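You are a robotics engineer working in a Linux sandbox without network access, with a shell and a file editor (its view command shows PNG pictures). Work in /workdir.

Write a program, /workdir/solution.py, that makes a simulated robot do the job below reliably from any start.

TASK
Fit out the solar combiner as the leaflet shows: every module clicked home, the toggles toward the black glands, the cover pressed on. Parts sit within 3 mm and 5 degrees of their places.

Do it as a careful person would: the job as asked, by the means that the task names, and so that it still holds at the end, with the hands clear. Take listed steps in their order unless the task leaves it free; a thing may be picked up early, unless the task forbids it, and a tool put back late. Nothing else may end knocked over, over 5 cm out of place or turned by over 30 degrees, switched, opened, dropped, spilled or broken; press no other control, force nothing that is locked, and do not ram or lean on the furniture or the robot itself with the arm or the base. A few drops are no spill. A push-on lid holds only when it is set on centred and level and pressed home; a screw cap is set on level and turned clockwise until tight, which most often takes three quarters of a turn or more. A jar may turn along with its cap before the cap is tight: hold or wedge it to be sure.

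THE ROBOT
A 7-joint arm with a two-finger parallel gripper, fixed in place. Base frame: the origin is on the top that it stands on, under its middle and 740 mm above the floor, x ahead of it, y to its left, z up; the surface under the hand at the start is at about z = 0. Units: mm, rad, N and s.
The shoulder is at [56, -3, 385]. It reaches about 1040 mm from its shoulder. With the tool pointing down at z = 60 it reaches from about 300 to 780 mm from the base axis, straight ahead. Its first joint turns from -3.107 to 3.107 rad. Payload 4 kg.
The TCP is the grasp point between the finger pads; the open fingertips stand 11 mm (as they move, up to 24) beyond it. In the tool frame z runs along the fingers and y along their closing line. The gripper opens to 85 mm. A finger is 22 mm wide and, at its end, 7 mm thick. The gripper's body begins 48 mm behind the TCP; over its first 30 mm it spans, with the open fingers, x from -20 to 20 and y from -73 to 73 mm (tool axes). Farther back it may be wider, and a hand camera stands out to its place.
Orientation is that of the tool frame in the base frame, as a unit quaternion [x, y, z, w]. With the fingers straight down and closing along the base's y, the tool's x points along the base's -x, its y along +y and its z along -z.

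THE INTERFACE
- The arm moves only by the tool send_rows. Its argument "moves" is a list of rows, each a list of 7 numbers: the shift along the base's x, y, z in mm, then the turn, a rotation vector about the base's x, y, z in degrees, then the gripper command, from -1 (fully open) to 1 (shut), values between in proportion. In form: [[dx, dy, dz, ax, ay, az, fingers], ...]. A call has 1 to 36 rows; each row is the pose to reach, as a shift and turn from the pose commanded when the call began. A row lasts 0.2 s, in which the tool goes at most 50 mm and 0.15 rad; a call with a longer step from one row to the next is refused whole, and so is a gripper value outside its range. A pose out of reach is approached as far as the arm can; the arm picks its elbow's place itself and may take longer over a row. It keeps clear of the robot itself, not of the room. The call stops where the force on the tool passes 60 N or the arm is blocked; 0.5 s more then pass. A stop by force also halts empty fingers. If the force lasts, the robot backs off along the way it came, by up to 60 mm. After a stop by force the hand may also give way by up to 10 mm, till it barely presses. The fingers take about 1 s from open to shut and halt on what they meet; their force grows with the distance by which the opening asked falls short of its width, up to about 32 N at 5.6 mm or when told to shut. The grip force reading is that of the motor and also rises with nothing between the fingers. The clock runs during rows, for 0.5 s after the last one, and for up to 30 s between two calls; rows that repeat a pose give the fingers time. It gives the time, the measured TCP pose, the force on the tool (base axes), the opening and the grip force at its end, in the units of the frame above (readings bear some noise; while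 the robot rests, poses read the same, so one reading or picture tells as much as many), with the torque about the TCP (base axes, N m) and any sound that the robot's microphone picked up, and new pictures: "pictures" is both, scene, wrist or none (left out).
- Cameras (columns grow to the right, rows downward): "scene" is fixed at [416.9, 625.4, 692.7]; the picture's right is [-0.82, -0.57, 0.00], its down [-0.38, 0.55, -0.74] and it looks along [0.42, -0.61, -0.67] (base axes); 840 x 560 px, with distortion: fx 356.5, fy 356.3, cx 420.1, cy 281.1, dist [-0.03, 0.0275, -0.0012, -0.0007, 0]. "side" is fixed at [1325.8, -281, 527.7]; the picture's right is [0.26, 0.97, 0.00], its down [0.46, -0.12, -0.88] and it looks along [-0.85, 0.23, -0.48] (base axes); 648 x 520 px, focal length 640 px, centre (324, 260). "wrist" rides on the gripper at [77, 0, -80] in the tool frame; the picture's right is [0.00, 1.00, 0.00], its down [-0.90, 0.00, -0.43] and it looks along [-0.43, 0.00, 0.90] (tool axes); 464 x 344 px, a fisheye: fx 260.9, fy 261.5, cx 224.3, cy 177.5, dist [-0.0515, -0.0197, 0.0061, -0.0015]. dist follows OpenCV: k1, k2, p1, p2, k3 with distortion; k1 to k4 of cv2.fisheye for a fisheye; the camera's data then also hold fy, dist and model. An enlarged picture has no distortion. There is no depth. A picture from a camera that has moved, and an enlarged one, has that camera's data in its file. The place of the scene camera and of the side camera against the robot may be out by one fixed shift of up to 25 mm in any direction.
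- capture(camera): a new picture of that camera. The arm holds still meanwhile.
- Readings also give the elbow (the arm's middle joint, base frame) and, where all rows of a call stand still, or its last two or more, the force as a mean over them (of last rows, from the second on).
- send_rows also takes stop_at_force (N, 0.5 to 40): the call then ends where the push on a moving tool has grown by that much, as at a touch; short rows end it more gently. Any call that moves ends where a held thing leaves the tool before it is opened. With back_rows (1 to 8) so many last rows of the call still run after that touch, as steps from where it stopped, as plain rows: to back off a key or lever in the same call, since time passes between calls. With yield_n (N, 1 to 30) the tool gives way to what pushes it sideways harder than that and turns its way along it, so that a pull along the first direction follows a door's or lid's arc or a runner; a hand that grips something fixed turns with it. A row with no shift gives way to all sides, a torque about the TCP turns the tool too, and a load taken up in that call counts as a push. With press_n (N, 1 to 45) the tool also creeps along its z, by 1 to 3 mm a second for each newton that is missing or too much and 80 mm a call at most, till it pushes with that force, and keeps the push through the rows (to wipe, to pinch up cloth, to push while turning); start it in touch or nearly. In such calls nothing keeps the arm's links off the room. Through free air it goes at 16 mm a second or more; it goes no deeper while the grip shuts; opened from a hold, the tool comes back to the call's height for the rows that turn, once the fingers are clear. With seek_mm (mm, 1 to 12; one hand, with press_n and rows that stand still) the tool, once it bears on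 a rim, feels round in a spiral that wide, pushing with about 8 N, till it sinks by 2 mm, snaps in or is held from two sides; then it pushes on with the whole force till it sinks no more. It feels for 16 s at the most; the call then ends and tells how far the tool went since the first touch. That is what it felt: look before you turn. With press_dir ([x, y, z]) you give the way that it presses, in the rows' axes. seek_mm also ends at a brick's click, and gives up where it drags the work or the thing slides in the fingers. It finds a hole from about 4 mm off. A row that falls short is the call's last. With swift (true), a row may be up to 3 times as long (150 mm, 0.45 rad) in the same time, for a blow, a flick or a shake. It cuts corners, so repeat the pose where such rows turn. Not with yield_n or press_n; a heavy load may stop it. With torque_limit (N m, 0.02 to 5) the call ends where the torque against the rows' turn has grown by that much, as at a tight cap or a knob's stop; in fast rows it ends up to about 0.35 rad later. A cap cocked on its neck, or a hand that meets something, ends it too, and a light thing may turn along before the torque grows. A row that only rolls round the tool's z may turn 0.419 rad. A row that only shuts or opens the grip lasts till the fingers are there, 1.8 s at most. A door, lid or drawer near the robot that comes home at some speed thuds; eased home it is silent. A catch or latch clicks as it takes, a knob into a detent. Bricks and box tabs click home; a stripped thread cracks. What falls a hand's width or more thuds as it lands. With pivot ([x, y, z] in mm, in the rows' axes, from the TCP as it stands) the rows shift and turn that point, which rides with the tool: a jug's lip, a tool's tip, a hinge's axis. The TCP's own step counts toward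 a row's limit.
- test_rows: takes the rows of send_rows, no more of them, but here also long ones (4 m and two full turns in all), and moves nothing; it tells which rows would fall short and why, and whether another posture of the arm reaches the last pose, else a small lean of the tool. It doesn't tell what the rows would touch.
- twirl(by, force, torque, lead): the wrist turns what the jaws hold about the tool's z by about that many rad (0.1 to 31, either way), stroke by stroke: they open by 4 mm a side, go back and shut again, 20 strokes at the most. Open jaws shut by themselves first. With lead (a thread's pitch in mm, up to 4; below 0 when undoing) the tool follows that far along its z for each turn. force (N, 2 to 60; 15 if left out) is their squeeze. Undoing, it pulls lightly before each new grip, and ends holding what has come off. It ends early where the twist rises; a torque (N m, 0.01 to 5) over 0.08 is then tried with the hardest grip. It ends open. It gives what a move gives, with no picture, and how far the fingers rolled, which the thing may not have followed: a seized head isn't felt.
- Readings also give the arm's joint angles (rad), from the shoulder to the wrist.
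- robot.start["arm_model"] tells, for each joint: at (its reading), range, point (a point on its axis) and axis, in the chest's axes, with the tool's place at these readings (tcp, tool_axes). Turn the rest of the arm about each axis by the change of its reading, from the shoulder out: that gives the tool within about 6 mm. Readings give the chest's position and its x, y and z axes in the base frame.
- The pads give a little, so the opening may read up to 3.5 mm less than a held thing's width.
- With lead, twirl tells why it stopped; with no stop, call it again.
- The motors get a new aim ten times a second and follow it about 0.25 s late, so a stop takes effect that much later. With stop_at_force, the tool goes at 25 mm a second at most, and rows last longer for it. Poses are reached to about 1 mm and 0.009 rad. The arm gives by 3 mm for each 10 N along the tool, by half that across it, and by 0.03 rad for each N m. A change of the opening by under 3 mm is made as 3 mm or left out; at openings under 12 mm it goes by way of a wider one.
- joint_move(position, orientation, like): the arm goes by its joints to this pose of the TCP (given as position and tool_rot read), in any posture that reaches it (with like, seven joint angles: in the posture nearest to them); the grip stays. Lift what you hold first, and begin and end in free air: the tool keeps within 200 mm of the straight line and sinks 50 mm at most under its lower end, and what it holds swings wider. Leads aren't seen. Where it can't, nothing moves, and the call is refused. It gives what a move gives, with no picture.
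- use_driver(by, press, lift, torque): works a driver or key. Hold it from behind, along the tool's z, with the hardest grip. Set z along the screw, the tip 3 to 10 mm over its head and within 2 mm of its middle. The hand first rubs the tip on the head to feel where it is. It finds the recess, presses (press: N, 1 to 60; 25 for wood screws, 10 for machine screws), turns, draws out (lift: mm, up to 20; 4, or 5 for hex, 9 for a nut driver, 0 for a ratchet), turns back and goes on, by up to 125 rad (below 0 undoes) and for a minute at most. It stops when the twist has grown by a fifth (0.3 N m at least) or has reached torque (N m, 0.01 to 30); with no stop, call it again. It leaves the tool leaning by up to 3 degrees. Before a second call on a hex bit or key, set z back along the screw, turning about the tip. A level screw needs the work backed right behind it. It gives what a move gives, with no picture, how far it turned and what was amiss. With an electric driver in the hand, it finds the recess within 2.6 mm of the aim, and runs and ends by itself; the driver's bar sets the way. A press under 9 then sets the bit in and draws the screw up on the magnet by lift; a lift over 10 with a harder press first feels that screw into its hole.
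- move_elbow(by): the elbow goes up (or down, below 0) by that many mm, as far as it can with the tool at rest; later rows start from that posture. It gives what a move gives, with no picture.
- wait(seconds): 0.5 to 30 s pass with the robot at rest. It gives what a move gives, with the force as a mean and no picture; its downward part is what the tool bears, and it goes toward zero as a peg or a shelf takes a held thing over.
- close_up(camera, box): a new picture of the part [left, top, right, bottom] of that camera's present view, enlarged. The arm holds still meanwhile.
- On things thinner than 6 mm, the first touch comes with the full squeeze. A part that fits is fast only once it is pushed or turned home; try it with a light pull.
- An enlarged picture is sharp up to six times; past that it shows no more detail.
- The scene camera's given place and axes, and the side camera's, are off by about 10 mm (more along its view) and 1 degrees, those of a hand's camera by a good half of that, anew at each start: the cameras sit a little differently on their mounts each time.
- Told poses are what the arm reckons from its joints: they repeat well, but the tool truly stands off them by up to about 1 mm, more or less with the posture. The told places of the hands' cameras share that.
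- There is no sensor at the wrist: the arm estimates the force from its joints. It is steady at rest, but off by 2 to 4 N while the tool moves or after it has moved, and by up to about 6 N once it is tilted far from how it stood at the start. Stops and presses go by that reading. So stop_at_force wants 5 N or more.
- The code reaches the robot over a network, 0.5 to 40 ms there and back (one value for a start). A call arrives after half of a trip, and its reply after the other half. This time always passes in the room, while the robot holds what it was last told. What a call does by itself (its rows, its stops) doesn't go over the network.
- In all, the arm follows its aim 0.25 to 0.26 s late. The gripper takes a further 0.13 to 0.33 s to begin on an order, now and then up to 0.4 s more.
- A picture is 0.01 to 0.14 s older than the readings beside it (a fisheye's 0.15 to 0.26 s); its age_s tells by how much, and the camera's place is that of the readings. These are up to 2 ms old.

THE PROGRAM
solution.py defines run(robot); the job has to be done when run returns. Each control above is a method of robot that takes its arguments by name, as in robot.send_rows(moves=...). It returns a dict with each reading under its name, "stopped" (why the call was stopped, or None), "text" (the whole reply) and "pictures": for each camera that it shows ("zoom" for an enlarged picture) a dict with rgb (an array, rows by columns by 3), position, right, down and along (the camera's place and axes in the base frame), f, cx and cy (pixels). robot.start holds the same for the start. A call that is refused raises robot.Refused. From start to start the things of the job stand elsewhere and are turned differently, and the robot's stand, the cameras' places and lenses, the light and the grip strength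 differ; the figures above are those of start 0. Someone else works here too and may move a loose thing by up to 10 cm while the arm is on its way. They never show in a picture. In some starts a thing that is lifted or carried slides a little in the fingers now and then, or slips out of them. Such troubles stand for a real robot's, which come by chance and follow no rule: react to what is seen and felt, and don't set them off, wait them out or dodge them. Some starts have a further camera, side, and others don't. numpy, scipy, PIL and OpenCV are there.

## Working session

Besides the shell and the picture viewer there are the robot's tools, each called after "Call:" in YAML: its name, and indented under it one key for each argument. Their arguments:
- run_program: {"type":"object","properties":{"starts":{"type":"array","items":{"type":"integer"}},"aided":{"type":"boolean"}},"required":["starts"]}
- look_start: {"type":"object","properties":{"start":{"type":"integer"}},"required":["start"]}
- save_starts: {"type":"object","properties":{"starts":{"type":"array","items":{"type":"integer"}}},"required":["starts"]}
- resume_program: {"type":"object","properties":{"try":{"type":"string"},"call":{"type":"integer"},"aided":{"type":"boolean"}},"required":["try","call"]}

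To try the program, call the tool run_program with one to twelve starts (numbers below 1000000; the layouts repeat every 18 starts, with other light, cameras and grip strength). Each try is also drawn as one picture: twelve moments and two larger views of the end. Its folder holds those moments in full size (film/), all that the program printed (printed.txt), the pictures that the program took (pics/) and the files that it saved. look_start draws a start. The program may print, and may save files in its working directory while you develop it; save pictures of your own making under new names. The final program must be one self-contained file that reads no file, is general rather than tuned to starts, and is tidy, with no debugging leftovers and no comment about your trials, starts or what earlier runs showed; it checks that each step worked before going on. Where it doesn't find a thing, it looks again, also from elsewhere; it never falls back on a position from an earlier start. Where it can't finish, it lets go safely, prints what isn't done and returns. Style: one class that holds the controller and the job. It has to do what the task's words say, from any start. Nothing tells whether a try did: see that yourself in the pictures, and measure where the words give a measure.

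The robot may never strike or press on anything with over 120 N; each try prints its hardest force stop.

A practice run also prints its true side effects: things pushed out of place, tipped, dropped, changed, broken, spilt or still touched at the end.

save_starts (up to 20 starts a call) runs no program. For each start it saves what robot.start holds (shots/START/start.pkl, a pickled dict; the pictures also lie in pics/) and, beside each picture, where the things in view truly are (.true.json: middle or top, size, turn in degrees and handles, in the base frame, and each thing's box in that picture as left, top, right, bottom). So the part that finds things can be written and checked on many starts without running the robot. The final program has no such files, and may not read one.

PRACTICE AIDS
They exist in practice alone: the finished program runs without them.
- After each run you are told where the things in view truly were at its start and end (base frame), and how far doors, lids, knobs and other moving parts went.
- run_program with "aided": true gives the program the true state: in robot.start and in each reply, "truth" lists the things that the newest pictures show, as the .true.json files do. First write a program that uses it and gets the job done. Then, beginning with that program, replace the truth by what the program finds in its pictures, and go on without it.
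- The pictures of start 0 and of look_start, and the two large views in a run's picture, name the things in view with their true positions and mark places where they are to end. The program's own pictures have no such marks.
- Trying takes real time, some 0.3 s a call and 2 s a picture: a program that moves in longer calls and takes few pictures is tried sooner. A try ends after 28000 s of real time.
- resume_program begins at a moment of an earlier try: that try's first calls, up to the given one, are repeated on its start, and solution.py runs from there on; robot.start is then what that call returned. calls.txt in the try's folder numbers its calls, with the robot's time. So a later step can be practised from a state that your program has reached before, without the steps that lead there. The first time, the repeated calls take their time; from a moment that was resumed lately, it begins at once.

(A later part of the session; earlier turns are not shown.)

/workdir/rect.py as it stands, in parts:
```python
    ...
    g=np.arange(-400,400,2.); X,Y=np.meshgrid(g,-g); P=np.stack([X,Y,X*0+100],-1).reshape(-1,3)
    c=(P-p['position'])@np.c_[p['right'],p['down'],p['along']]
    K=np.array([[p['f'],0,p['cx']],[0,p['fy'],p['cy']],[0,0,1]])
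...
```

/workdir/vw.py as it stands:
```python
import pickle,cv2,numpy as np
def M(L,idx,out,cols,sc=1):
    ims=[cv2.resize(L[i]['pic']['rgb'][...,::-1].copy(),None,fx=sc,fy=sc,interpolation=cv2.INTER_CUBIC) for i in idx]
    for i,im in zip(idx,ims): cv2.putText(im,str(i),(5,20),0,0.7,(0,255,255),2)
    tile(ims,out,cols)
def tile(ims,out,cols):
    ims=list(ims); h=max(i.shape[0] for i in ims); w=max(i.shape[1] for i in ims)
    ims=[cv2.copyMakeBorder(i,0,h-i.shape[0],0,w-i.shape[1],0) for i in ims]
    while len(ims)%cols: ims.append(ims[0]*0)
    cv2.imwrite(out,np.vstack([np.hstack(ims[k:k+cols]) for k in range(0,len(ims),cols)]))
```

View /workdir/v/b.png

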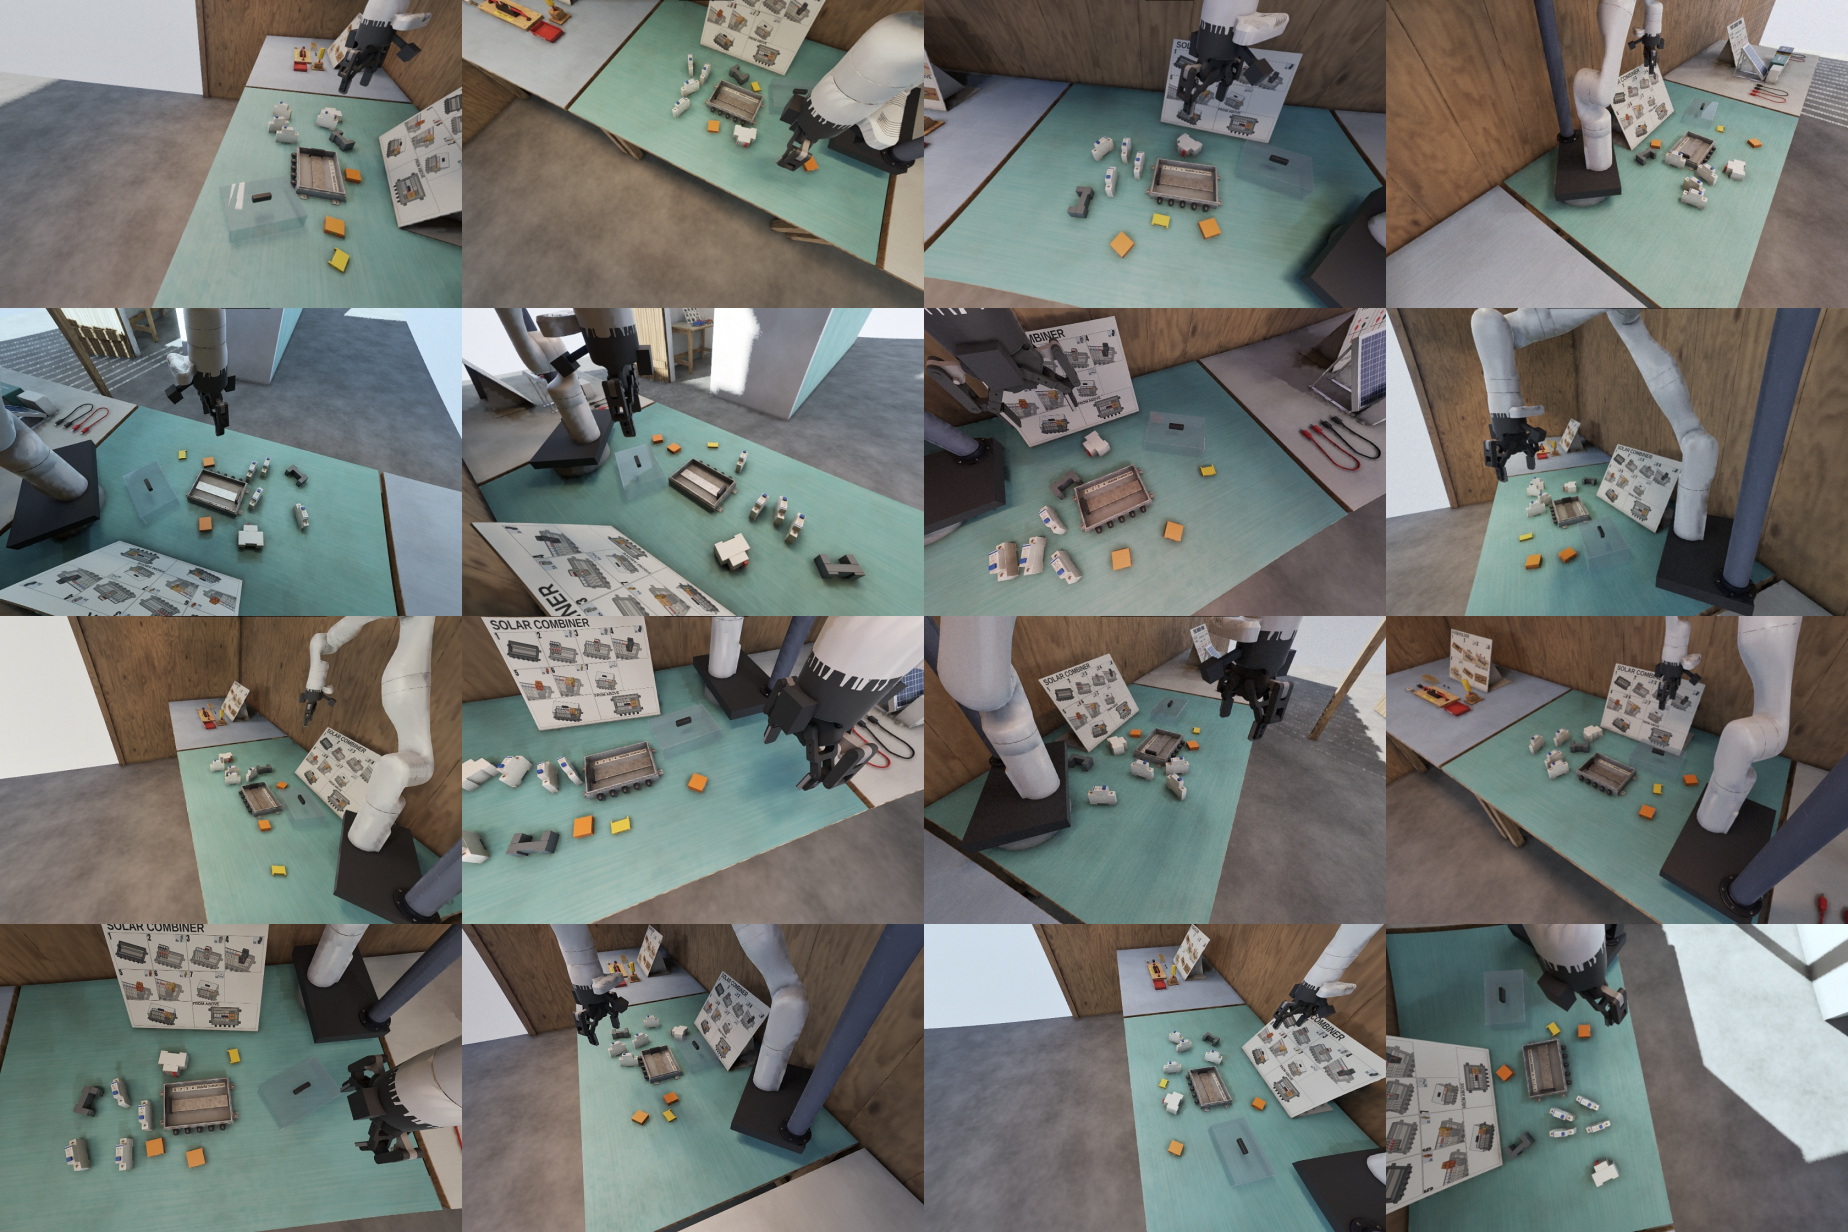

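```bash
cd /workdir && cat > chk.py <<'E'
import pickle,numpy as np,cv2
from vw import tile
ims=[]
P=[pickle.load(open(f'shots/{s}/start.pkl','rb'))['pictures']['scene']['rgb'] for s in (3,10,22,24)]
for rgb in P:
    rgb=rgb[120:520,150:750]
    I=cv2.GaussianBlur(rgb.astype(np.float32),(0,0),.8)+8; L=np.log(I); a=L[...,1]-L[...,0]; b=L[...,1]-L[...,2]
    t=(a>.07)&(b>-.04); a0,b0=np.median(a[t]),np.median(b[t]); l0=np.median(L[...,1][t]); print(a0,b0,np.exp(l0))
    cm=lambda x,lo,hi:cv2.applyColorMap(np.clip((x-lo)/(hi-lo)*255,0,255).astype(np.uint8),cv2.COLORMAP_TURBO)
    ims+=[rgb[...,::-1],cm(a/a0,-1,2),cm(b,-.2,.2)]
tile(ims,'v/a.png',3)
E
python3 chk.py
```

```text
0.13755608 0.055687904 158.20496
0.18549967 0.050327778 162.57477
0.296767 0.007186413 150.06848
0.14923596 0.023037434 135.99948
```

View /workdir/v/a.png

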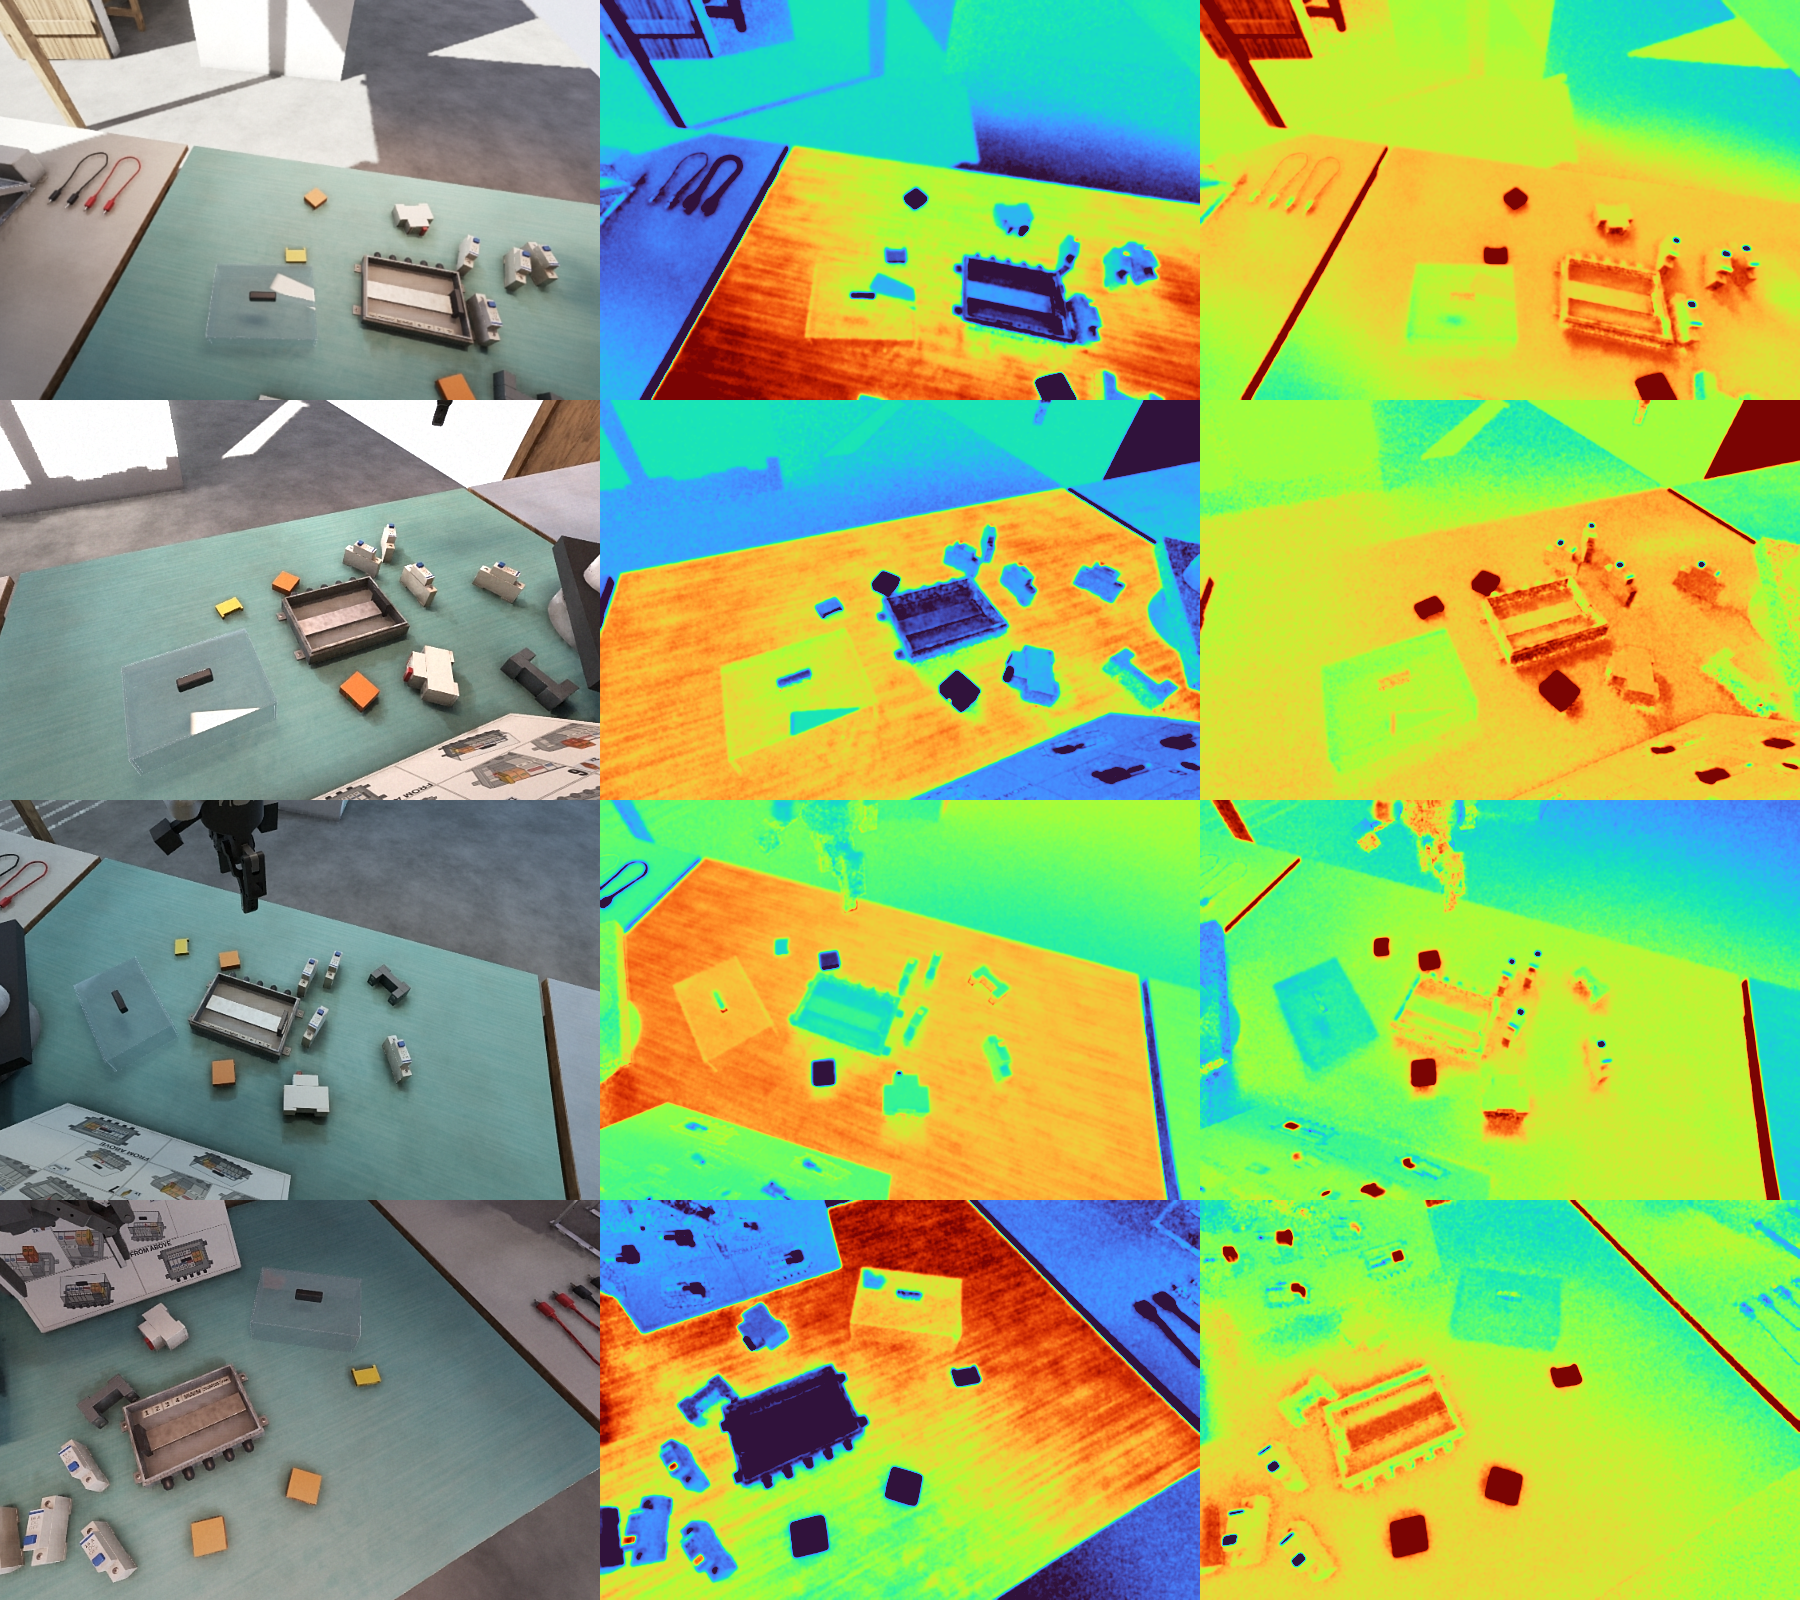

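```bash
cd /workdir && python3 -c "
import pickle
from vw import M
print(pickle.load(open('m3.pkl','rb')))
L=pickle.load(open('runs/006_start14/log.pkl','rb'))
M(L,[0,30,31,36,39,40,41,42,44,46,47,50],'v/a.png',4)
"; cat m3.py | head -40
```

```text
(array([480.07492297, 345.23158492,  -0.9334142 , 180.05877201]), array([-5.21346342, -0.06679311, -0.2309464 ,  0.77233315,  0.38957224,
       -0.21489613]), {'X': 98, 'Y': 68, 'Xi': np.float64(91.13327490673896), 'Yi': np.float64(61.0670702277859), 'Xl': np.float64(94.28138588073448), 'Yl': np.float64(64.17632851977719), 'zf': np.float64(5.148739181053162), 'zw': np.float64(25.260835989686406), 'zl': np.float64(31.472860175511475), 's0': np.float64(-84.79128762928417), 's1': np.float64(-76.21797954685161), 'r1': np.float64(87.67299947117225), 'ry': np.float64(0.07773312302356511), 'rw': np.float64(17.15840472021005), 'zr': np.float64(11.842997828778483), 'sw': np.float64(22.30340985398882), 'zs': np.float64(39.73636042136922), 'l0': np.float64(-75.27384544048135), 'l1': np.float64(84.05448770729355), 'ly0': np.float64(43.99039563571658), 'ly1': np.float64(58.154668569763466), 'ty': np.float64(45.05461252049615), 'tw': np.float64(8.729929149511666), 'tx': np.float64(113.908579327952), 'tz': np.float64(3.409978442940017), 'bev': 0.5})
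from meas import *
L=pickle.load(open('runs/006_start14/log.pkl','rb'))
pose,he,par=pickle.load(open('m2.pkl','rb'))
k=98/par['X']
for n in par:
    if n!='bev': par[n]*=k
par['X']=98;par['Y']=68
sk=range(16,21)
free=[k for k in par if k not in('bev','X','Y')]
pose,he,par=fit(L,list(range(30)),boxmodel,par,[],[480,345.3,0,180],[-5.6,-.5,-1,.75,.38,-.15],True,[2,1.5,1],skip=sk,pv=.5,step=10)
pose,he,par=fit(L,list(range(30)),boxmodel,par,free,pose,he,True,[1,.8,.8],skip=sk,pv=.5,step=10)
pickle.dump((pose,he,par),open('m3.pkl','wb'))
# label dividers
Q=Rot.from_rotvec([0,0,np.radians(pose[3])]).as_matrix()
for i in [0,5,10,15]:
    p=L[i]['pic']; C,R=cam(p,he); xs=np.arange(-80,90,.1)
    pr=0
    for y in (45,45.5,56.5,57):
        u=proj(p,C,R,np.c_[xs,xs*0+y,xs*0+par['zf']]@Q.T+pose[:3]).astype(np.float32)
        pr=pr+cv2.remap(p['rgb'].astype(np.float32).mean(2),u[None,:,0],u[None,:,1],cv2.INTER_CUBIC)[0]
    from scipy.signal import find_peaks
    print(xs[find_peaks(-pr,prominence=50)[0]])
def module(p):
    W=p['W']; return bx([-W,W,-p['L'],p['L'],p['zf'],p['zb']],[-W,W,-p['L'],-p['n'],0,p['zf']],[-W,W,p['n'],p['L'],0,p['zf']],[-W,W,-p['N'],p['N'],p['zb'],p['zn']],[-p['tw'],p['tw'],p['t0'],p['t1'],p['zn'],p['zt']])
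def lying(f,h):
    def g(p):
        B=f(p); return np.stack([np.c_[-B[:,1,2]+h,B[:,0,1],B[:,0,0]+p['W']],np.c_[-B[:,0,2]+h,B[:,1,1],B[:,1,0]+p['W']]],1)
    return g
def stop(p):
    W=p['W']; return bx([-W,W,-p['L'],p['L'],p['zf'],p['zb']],[-W,W,-p['L'],-p['n'],0,p['zf']],[-W,W,p['n'],p['L'],0,p['zf']])
def cart(p): W=p['W']; return bx([-W,W,-p['L'],p['L'],0,p['zb']])
def base(p):
    W=p['W']; return bx([-W,W,-p['L'],p['L'],p['zf'],p['zb']],[-W,W,-p['L'],-p['n'],0,p['zf']],[-W,W,p['n'],p['L'],0,p['zf']],[-W,W,-p['L'],-p['N'],p['zb'],p['zn']],[-W,W,p['N'],p['L'],p['zb'],p['zn']])
ims=[]
def go(idx,f,par,free,ps,yaws):
    for y in yaws:
        r=fit(L,idx,f,par,[],[*ps,pose[2]*0,y],he,False,[4,3,2,1.5],pv=.5,zfree=False,step=6,bev=.8)
        r=fit(L,idx,f,par,free,r[0],he,False,[1.5,1,.8,.6,.6],pv=.5,zfree=False,step=6,bev=.8,out='v/t.png',show=[0,len(idx)-1])
        ims.append(cv2.resize(cv2.imread('v/t.png'),None,fx=.5,fy=.5,interpolation=cv2.INTER_AREA))
p=dict(W=18,L=40,zf=5,zb=44,n=17.8,N=22.5,zn=64,tw=12,t0=-17,t1=-7,zt=71)
```

View /workdir/v/a.png

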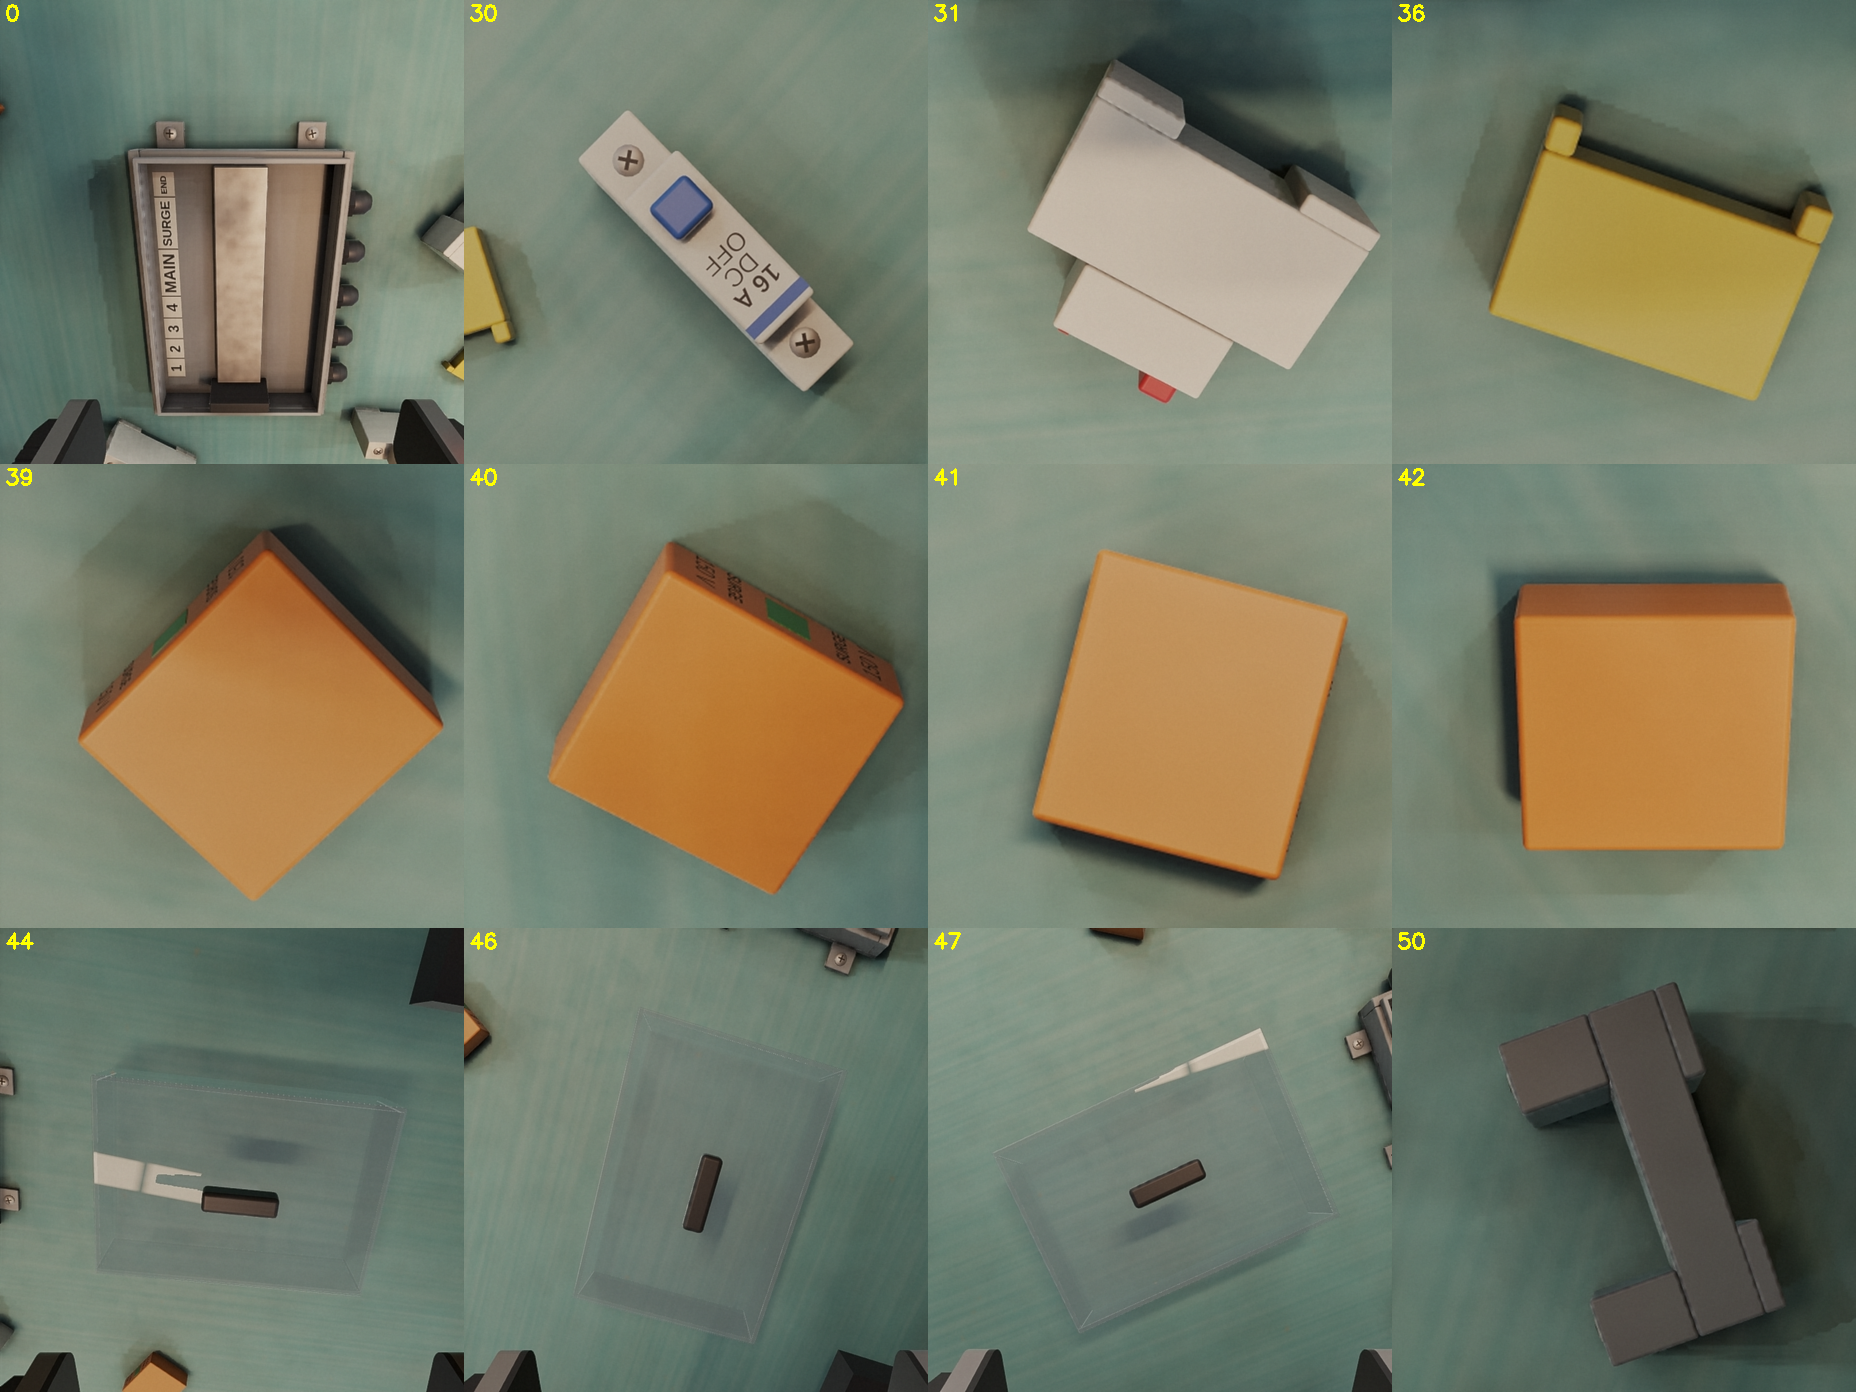

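```bash
mkdir -p /workdir/src && cd /workdir/src && cat > p1.py <<'E'
"""Fits out the solar combiner: breakers, isolator, surge base, cartridges, end stop and cover.

Lengths are in mm and forces in N. A pose is a 4x4 matrix, in the robot's base frame unless said
otherwise. The frame of the box, and of each part as it sits in the box, has x along the rail
toward the end stop, y away from the glands and z up, from the middle of its underside.
"""
import itertools
from functools import lru_cache
from types import SimpleNamespace

import cv2
import numpy as np
from scipy.optimize import least_squares
from scipy.spatial.transform import Rotation

UP = np.array([0.0, 0.0, 1.0])


# ---------------------------------------------------------------- poses

def frame(axes=np.eye(3), origin=(0, 0, 0)):
    pose = np.eye(4)
    pose[:3, :3], pose[:3, 3] = axes, origin
    return pose


def shift(x=0.0, y=0.0, z=0.0):
    return frame(origin=(x, y, z))


def turn(x=0.0, y=0.0, z=0.0):
    """A turn by a rotation vector in degrees."""
    return frame(cv2.Rodrigues(np.radians([x, y, z]))[0])


def twist(values):
    """A pose from a shift and a rotation vector in degrees."""
    return shift(*values[:3]) @ turn(*values[3:])


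def inv(pose):
    return frame(pose[:3, :3].T, -pose[:3, :3].T @ pose[:3, 3])


def apply(pose, points):
    return np.asarray(points, float) @ pose[:3, :3].T + pose[:3, 3]


def rotvec(axes):
    return Rotation.from_matrix(axes).as_rotvec(degrees=True)


def unit(vector):
    return vector / np.linalg.norm(vector, axis=-1, keepdims=True)


def wrap(angle):
    return (angle + np.pi) % (2 * np.pi) - np.pi


def heading(vector):
    return np.degrees(np.arctan2(vector[1], vector[0]))


# ---------------------------------------------------------------- shapes

def blocks(*rows):
    """Rows of (x0, x1, y0, y1, z0, z1) as an array of low and high corners."""
    return np.array([row[:6] for row in rows], float).reshape(-1, 3, 2).transpose(0, 2, 1)


def pair(x0, x1, y0, y1, *rest):
    return [(x0, x1, y0, y1, *rest), (x0, x1, -y1, -y0, *rest)]


def module(half, toggle, colour):
    return [*pair(-half, half, 17.85, 40, 0, 5, 'white'), (-half, half, -40, 40, 5, 44, 'white'),
            (-half, half, -22.5, 22.5, 44, 64, 'white'), (-toggle, toggle, -17, -7, 64, 70.7, colour)]


SHAPES = {
    'box': [(-98, 98, -68, 68, 0, 5.1, 'case'), *pair(-98, 98, 61.1, 68, 5.1, 25.2, 'case'),
            (91.1, 98, -61.1, 61.1, 5.1, 25.2, 'case'), (-98, -91.1, -61.1, 61.1, 5.1, 25.2, 'case'),
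            *pair(-94.3, 94.3, 61.1, 64.2, 25.2, 31.5, 'case'),
            (91.1, 94.3, -61.1, 61.1, 25.2, 31.5, 'case'), (-94.3, -91.1, -61.1, 61.1, 25.2, 31.5, 'case'),
            (-76.2, 87.7, -17.2, 17.2, 5.1, 11.9, 'case'), (-75.3, 84.05, 44, 58.15, 5.1, 5.2, 'case'),
            *pair(98, 113.9, 36.3, 53.8, 0, 3.4, 'case'), *pair(-113.9, -98, 36.3, 53.8, 0, 3.4, 'case'),
            (-84.8, -76.2, -22.3, 22.3, 5.1, 39.7, 'black'),
            *[(x - 8, x + 8, -85, -68, 5, 21, 'gland') for x in (-66, -33, 0, 33, 66)]],
    'breaker': module(8.8, 5.7, 'blue'),
    'isolator': module(17.8, 14.1, 'red'),
    'surge base': [*pair(-17.8, 17.8, 17.85, 40, 0, 5, 'dark'), (-17.8, 17.8, -40, 40, 5, 22, 'dark'),
                   *pair(-17.8, 17.8, 23, 40, 22, 44, 'dark')],
    'cartridge': [(-8.85, 8.85, -22.5, 22.5, 0, 42, 'orange'), (-6, 6, -4.2, 4.2, 42, 42.1, 'green')],
    'end stop': [*pair(-4.5, 4.5, 17.8, 22.5, 0, 5, 'yellow'), (-4.5, 4.5, -22.5, 22.5, 5, 33, 'yellow')],
    'cover': [(-98, 98, -68, 68, 0, 63, 'glass'), (-25, 25, -7, 7, 63, 77, 'handle')],
}
BLOCKS = {kind: blocks(*rows) for kind, rows in SHAPES.items()}
COLOURS = {kind: np.array([row[6] for row in rows]) for kind, rows in SHAPES.items()}
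CORNERS = np.array(list(itertools.product((0, 1), repeat=3)))
RESTS = {'upright': turn(), 'left': turn(y=-90), 'right': turn(y=90),
         'front': turn(x=-90), 'back': turn(x=90), 'over': turn(x=180)}


def corners(parts):
    return parts[:, None, 0] + CORNERS * (parts[:, None, 1] - parts[:, None, 0])


@lru_cache(maxsize=None)
def middle(kind):
    return (BLOCKS[kind][:, 0].min(0) + BLOCKS[kind][:, 1].max(0)) / 2


def resting(kind, rest, yaw, spot):
    """The pose of a part that rests on the table with its middle over the spot."""
    pose = turn(z=yaw) @ RESTS[rest] @ shift(*-middle(kind))
    return shift(spot[0], spot[1], -apply(pose, corners(BLOCKS[kind]))[..., 2].min()) @ pose


def rest_of(pose):
    return max(RESTS, key=lambda rest: RESTS[rest][2, :3] @ pose[2, :3])


def placed(parts, pose):
    """Blocks at a pose, as rows of middle, half size and axes."""
    axes = np.broadcast_to(pose[:3, :3].ravel(), (len(parts), 9))
    return np.c_[apply(pose, parts.mean(1)), (parts[:, 1] - parts[:, 0]) / 2, axes]


def clearance(first, second, limit=40.0):
    """The gap between two sets of placed blocks by separating axes, up to the limit."""
    axes = second[:, 6:].reshape(-1, 3, 3)
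    offset = first[:, None, :3] - second[None, :, :3]
    outside = np.maximum(abs(np.einsum('abi,bij->abj', offset, axes)) - second[None, :, 3:6], 0)
    i, j = np.nonzero(np.linalg.norm(outside, axis=2) - np.linalg.norm(first[:, None, 3:6], axis=2) < limit)
    if len(i) == 0:
        return limit
    a, b = first[i, 6:].reshape(-1, 3, 3).transpose(0, 2, 1), axes[j].transpose(0, 2, 1)
    tests = np.concatenate([a, b, np.cross(a[:, :, None], b[:, None]).reshape(-1, 9, 3)], axis=1)
    gaps = (abs(tests @ offset[i, j][..., None]) - abs(tests @ a.transpose(0, 2, 1)) @ first[i, 3:6, None]
            - abs(tests @ b.transpose(0, 2, 1)) @ second[j, 3:6, None])[..., 0]
    size = np.linalg.norm(tests, axis=2)
    return min(limit, np.where(size > 0.01, gaps / np.maximum(size, 0.01), -np.inf).max(1).min())


# ---------------------------------------------------------------- the robot

SHOULDER = np.array([60.0, 0.0, 384.8])
UPPER_ARM, FOREARM, HAND = 420.8, 314.3, 309.5
JOINT_LIMITS = np.array([2.9, 2.1, 2.9, 2.48, 2.6, 1.98, 2.9])
FULLY_OPEN = 85.0
STAND = blocks((-115, 120, -155, 220, 0, 105), (10, 110, -50, 50, 0, 440), (-105, -35, 130, 200, 0, 1200))
HAND_BODY = blocks((-38, 38, -42, 42, -110, -48), (-20, 20, -73, 73, -78, -48), (38, 97, -20, 20, -116, -73),
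                   (-54, -28, -30, 30, -119, -78), (-47, 47, -47, 47, -355, -110), (0, 82, -47, 47, -165, -135))


def fingertip(width):
    """How far the fingertips stand beyond the TCP at an opening."""
    return np.sqrt(57.5 ** 2 - (width / 2 - 5.7) ** 2) - 33


def fingers(narrow, wide):
    """The room that pads and links take, in the tool frame, between two openings."""
    far, near = fingertip(narrow), fingertip(wide)
    return blocks(*pair(-11, 11, narrow / 2, wide / 2 + 7.5, near - 20, far),
                  *pair(-13, 13, narrow / 2, wide / 2 + 15, near - 38, far - 20),
                  (-20, 20, -wide / 2 - 30, wide / 2 + 30, -48, far - 37))


def about_z(angle):
    c, s = np.cos(angle), np.sin(angle)
    return np.array([[c, -s, 0], [s, c, 0], [0, 0, 1]])


def about_y(angle):
    c, s = np.cos(angle), np.sin(angle)
    return np.array([[c, 0, s], [0, 1, 0], [-s, 0, c]])


def links(q):
    """Poses of the upper arm (at the shoulder), the forearm (at the elbow) and the tool."""
    upper = about_z(q[0]) @ about_y(q[1])
    fore = upper @ about_z(-q[2]) @ about_y(q[3])
    tool = fore @ about_z(-q[4]) @ about_y(q[5]) @ about_z(np.pi - q[6])
    elbow = SHOULDER + UPPER_ARM * upper[:, 2]
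    return (frame(upper, SHOULDER), frame(fore, elbow),
            frame(tool, elbow + FOREARM * fore[:, 2] + HAND * tool[:, 2]))


def posture(tool):
    """Joint angles that put the tool at a pose with the elbow as upright as may be, or None."""
    reach = tool[:3, 3] - HAND * tool[:3, 2] - SHOULDER
    length = np.linalg.norm(reach)
    if not 255 < length < 730:
        return None
    along = reach / length
    up = unit(UP - along * along[2])
    side = np.array([along[1] * up[2] - along[2] * up[1], along[2] * up[0] - along[0] * up[2],
                     along[0] * up[1] - along[1] * up[0]])
    foot = (UPPER_ARM ** 2 - FOREARM ** 2 + length ** 2) / (2 * length)
    for swivel in (0, 0.3, -0.3, 0.6, -0.6):
        elbow = foot * along + np.sqrt(UPPER_ARM ** 2 - foot ** 2) * (up * np.cos(swivel) + side * np.sin(swivel))
        q1, q2 = np.arctan2(elbow[1], elbow[0]), np.arccos(elbow[2] / UPPER_ARM)
        if elbow[:2] @ reach[:2] < 0:
            q1, q2 = wrap(q1 + np.pi), -q2
        upper = about_z(q1) @ about_y(q2)
        fore = upper.T @ (reach - elbow) / FOREARM
        q3, q4 = -np.arctan2(fore[1], fore[0]), np.arccos(min(fore[2], 1))
        hand = (upper @ about_z(-q3) @ about_y(q4)).T @ tool[:3, :3]
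        q5, q6 = -np.arctan2(hand[1, 2], hand[0, 2]), np.arccos(min(hand[2, 2], 1))
        q7 = np.pi - np.arctan2(hand[2, 1], -hand[2, 0])
        if abs(q5) > 2:
            q5, q6, q7 = q5 + np.pi, -q6, q7 + np.pi
        q = wrap(np.array([q1, q2, q3, q4, q5, q6, q7]))
        if (abs(q) < JOINT_LIMITS).all() and abs(q6) > 0.2:
            return q
    return None

E
cat > p2.py <<'E'

# ---------------------------------------------------------------- pictures

SMALL_MARKS = {'blue': 10.0, 'red': 10.0, 'green': 10.0, 'handle': 8.0, 'gland': 4.0}
MAP_OF = {'handle': 'dark', 'gland': 'dark', 'black': 'dark'}


def make_view(picture):
    axes = Rotation.from_matrix(np.c_[picture['right'], picture['down'], picture['along']]).as_matrix()
    pose = frame(axes, picture['position'])
    return SimpleNamespace(image=cv2.GaussianBlur(picture['rgb'].astype(np.float32), (0, 0), 0.7),
                           pose=pose, told=pose, f=picture['f'], centre=np.array([picture['cx'], picture['cy']]),
                           size=np.array(picture['rgb'].shape[1::-1]), hand=[], maps=None)


def project(view, points):
    local = apply(inv(view.pose), points)
    return view.centre + view.f * local[..., :2] / np.maximum(local[..., 2:], 1.0)


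def ground(view, pixels, height):
    """Where the rays through these pixels meet a level plane."""
    pixels = np.atleast_2d(pixels)
    rays = np.c_[(pixels - view.centre) / view.f, np.ones(len(pixels))] @ view.pose[:3, :3].T
    return view.pose[:3, 3] + rays * (height - view.pose[2, 3]) / np.minimum(rays[:, 2:], -0.05)


def outline(view, parts, pose, image=None, values=itertools.repeat(1)):
    """Paints the blocks, in their order, as the view sees them."""
    image = np.zeros(view.size[::-1], np.uint8) if image is None else image
    for points, value in zip(np.clip(project(view, apply(pose, corners(parts))), -9000, 9000), values):
        cv2.fillConvexPoly(image, cv2.convexHull(np.round(points * 16).astype(np.int32)), int(value), shift=4)
    return image


def paint(view, kind, pose):
    """For each colour of a part, where the view should show it."""
    parts, colours = BLOCKS[kind], COLOURS[kind]
    names = list(dict.fromkeys(colours))
    facing = apply(inv(pose), view.pose[:3, 3])[2] > parts[:, 0, 2]
    order = np.argsort(np.where(colours == names[0], 1, 2 * facing), kind='stable')
    labels = outline(view, parts[order], pose, values=[names.index(c) + 1 for c in colours[order]])
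    return {name: labels == k + 1 for k, name in enumerate(names)}


def ramp(values, low, high):
    return np.clip((values - low) / (high - low), 0, 1)


def colour_maps(view):
    """How much each pixel looks like each colour (0 to 1), judged against the table around it."""
    if view.maps is None:
        log = np.log(view.image + 8)
        features = np.dstack([log[..., 1] - log[..., 0], log[..., 1] - log[..., 2], log[..., 1]])
        small = cv2.resize(features, (58, 58), interpolation=cv2.INTER_AREA)
        plausible = (small[..., 1] > -0.15) & (small[..., 2] > np.percentile(small[..., 2], 75) - 0.9)
        table = plausible & (small[..., 0] > np.percentile(small[..., 0][plausible], 85) - 0.1)
        for _ in range(3):
            weight = cv2.GaussianBlur(table.astype(np.float32), (0, 0), 7)[..., None]
            level = cv2.GaussianBlur(small * table[..., None], (0, 0), 7)
            level = (level + 0.01 * np.median(small[table], axis=0)) / (weight + 0.01)
            table = plausible & (small[..., 0] > level[..., 0] - 0.05) & (small[..., 2] > level[..., 2] - 0.4)
        teal, warm, light = cv2.split(features - cv2.resize(level, tuple(view.size)))
        bare = ramp(teal, -0.045, -0.105)
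        plain = ramp(warm, 0.35, 0.2) * ramp(warm, -0.3, -0.15) * ramp(teal, -0.6, -0.45)
        dark = ramp(light, -0.25, -0.6) * ramp(teal, 0.05, -0.05) * ramp(warm, 0.45, 0.3)
        vivid = ramp(warm, 0.15, 0.28)
        reddish = ramp(-teal / np.maximum(warm, 0.1), 0.55, 0.8)
        view.maps = {
            'table': (1 - bare) * (1 - dark) * (1 - vivid) * ramp(warm, -0.3, -0.15),
            'white': bare * plain * ramp(light, -1.0, -0.6),
            'dark': np.maximum(dark, bare * plain * ramp(light, -0.05, -0.25)),
            'case': np.maximum(bare, dark),
            'orange': vivid * reddish * bare,
            'yellow': vivid * (1 - reddish),
            'blue': ramp(warm, -0.15, -0.3),
            'red': ramp(teal, -0.45, -0.65) * ramp(warm, 0.45, 0.3),
            'green': vivid * ramp(teal, -0.1, 0.0),
            'glass': (1 - bare) * ramp(warm, -0.005, -0.04),
        }
    return view.maps


def gains(view):
    """The colour maps as votes from -1 to 1; the fingers and what is beyond the picture cast none."""
    free = np.ones(view.size[::-1], np.float32)
    for parts, pose in view.hand:
        free[outline(view, parts, pose) > 0] = 0
    return {name: (2 * value - 1).astype(np.float32) * free for name, value in colour_maps(view).items()}


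def from_above(view, maps, point, span, step):
    """The maps as a camera at the same place would see them looking straight down at a point."""
    count = int(2 * span / step) | 1
    top = SimpleNamespace(pose=frame(np.diag([1.0, -1.0, -1.0]), view.pose[:3, 3]), size=np.array([count, count]),
                          f=(view.pose[2, 3] - point[2]) / step, centre=np.zeros(2))
    top.centre = count // 2 - project(top, point)
    pixels = np.stack(np.meshgrid(np.arange(count), np.arange(count)), axis=-1).reshape(-1, 2)
    source = project(view, ground(top, pixels, point[2])).astype(np.float32).reshape(count, count, 2)
    return top, {name: cv2.remap(value, source, None, cv2.INTER_LINEAR) for name, value in maps.items()}


def match(view, votes, kind, rests, point, span, step, yaws, ring=0):
    """Tries a part at every place within span of a point; gives (score, pose) for each rest and yaw."""
    radius = 0.62 * np.linalg.norm(BLOCKS[kind][:, 1].max(0) - BLOCKS[kind][:, 0].min(0)) + ring + 8
    names = {MAP_OF.get(colour, colour) for colour in COLOURS[kind]} | {'table'}
    top, maps = from_above(view, {name: votes[name] for name in names}, point, span + radius, step)
    margin = int(span / step)
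    stamp = SimpleNamespace(pose=top.pose, f=top.f, centre=top.centre - margin, size=top.size - 2 * margin)
    found = []
    for rest, yaw in itertools.product(rests, yaws):
        pose = resting(kind, rest, yaw, point)
        pose = resting(kind, rest, yaw, ground(top, top.size // 2, apply(pose, middle(kind))[2])[0])
        masks = paint(stamp, kind, pose)
        layers = [(MAP_OF.get(name, name), mask, SMALL_MARKS.get(name, 1.0)) for name, mask in masks.items()]
        if ring:
            body = np.any(list(masks.values()), axis=0).astype(np.uint8)
            layers.append(('table', cv2.dilate(body, np.ones((3, 3)), iterations=round(ring / step)) > body, 1.0))
        score = sum(weight * cv2.matchTemplate(maps[name], mask.astype(np.float32), cv2.TM_CCORR)
                    for name, mask, weight in layers)
        _, best, _, peak = cv2.minMaxLoc(score)
        spot = ground(top, top.size // 2 + np.array(peak) - margin, apply(pose, middle(kind))[2])[0]
        found.append((best * step ** 2, resting(kind, rest, yaw, spot)))
    return sorted(found, key=lambda item: -item[0])

E
cd /workdir && cat > build.sh <<'E'
#!/bin/sh
cat src/p[0-9].py > main.py
E
chmod +x build.sh && ./build.sh && cat > t1.py <<'E'
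import pickle,time
from main import *
from vw import tile
ims=[];res={}
for s in range(36):
    p=dict(pickle.load(open(f'shots/{s}/start.pkl','rb'))['pictures']['scene'])
    K=np.array([[p['f'],0,p['cx']],[0,p['fy'],p['cy']],[0,0,1]]); p['rgb']=cv2.undistort(p['rgb'],K,np.array(p['dist']))
    v=make_view(p); t=time.time(); g=gains(v)
    f=match(v,g,'box',['upright'],np.array([450,0,15.]),550,5,range(0,360,6),ring=20)
    sc,T=f[0]; oth=[(round(a),round(heading(P[:3,0]))) for a,P in f if abs(wrap(np.radians(heading(P[:3,0])-heading(T[:3,0]))))>.6 or np.linalg.norm(P[:3,3]-T[:3,3])>60][:1]
    print(s,round(sc),T[:2,3].round(),round(heading(T[:3,0])),oth,round(time.time()-t,1)); res[s]=T
    im=p['rgb'][...,::-1].copy(); m=paint(v,'box',T)
    for k,c in zip(m,[(0,0,255),(255,0,0),(0,255,255)]): cv2.drawContours(im,cv2.findContours(m[k].astype(np.uint8),0,1)[0],-1,c)
    u=project(v,T[:3,3]).astype(int); im=cv2.getRectSubPix(im,(200,200),(float(u[0]),float(u[1]))); ims.append(im)
tile(ims,'v/a.png',9); pickle.dump(res,open('boxes.pkl','wb'))
E
python3 t1.py
```

```text
0 60451 [518. -41.] 132 [(54732, -42)] 0.4
1 52733 [484. 149.] 180 [(41969, -84)] 0.4
2 56596 [445. 227.] -138 [(43270, 42)] 0.3
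3 48873 [459. 109.] 42 [(45726, -138)] 0.3
4 44912 [ 488. -168.] 132 [(44025, -48)] 0.3
5 56214 [ 479. -194.] 138 [(55385, -42)] 0.3
6 50174 [183. 457.] 90 [(45986, -78)] 0.3
7 56671 [587. -92.] 132 [(49728, -42)] 0.3
8 54371 [ 481. -132.] 138 [(43015, -90)] 0.3
9 51606 [483. 250.] 180 [(51013, 0)] 0.3
10 56920 [468. 180.] 48 [(54677, -138)] 0.3
11 61513 [492. -65.] 180 [(51144, 0)] 0.3
12 47502 [488. 347.] 180 [(45117, -90)] 0.3
13 57018 [488. -31.] 132 [(46842, -42)] 0.4
14 54495 [484. 324.] 180 [(44733, 0)] 0.3
15 52457 [431. 216.] -138 [(43453, 42)] 0.3
16 54789 [476. 166.] 42 [(47219, -138)] 0.3
17 50182 [468. 238.] 180 [(45710, -90)] 0.3
18 55160 [511. -26.] 132 [(44276, 66)] 0.3
19 55238 [475. 120.] 180 [(46105, 0)] 0.3
20 54730 [444. 226.] -138 [(45217, 42)] 0.3
21 50385 [521. 161.] 42 [(46012, 18)] 0.3
22 44563 [ 513. -123.] 132 [(43437, -48)] 0.3
23 65279 [ 478. -195.] 132 [(64499, -48)] 0.3
24 47412 [178. 461.] 84 [(44952, -78)] 0.3
25 52882 [ 609. -120.] 138 [(50976, 0)] 0.3
26 55913 [ 492. -155.] 132 [(52785, -42)] 0.3
27 58210 [484. 215.] 180 [(47808, 0)] 0.3
28 47316 [18. 10.] 90 [(44737, 36)] 0.3
29 60628 [487. -70.] 180 [(52367, 0)] 0.3
30 48853 [484. 333.] 180 [(42233, -78)] 0.3
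31 58670 [506. -27.] 138 [(50149, 0)] 0.3
32 56530 [477. 324.] 180 [(52080, 0)] 0.3
33 58094 [470. 216.] -138 [(51658, 42)] 0.3
34 56439 [496. 136.] 42 [(47297, -156)] 0.3
35 55932 [489. 224.] 180 [(47735, 0)] 0.3
```

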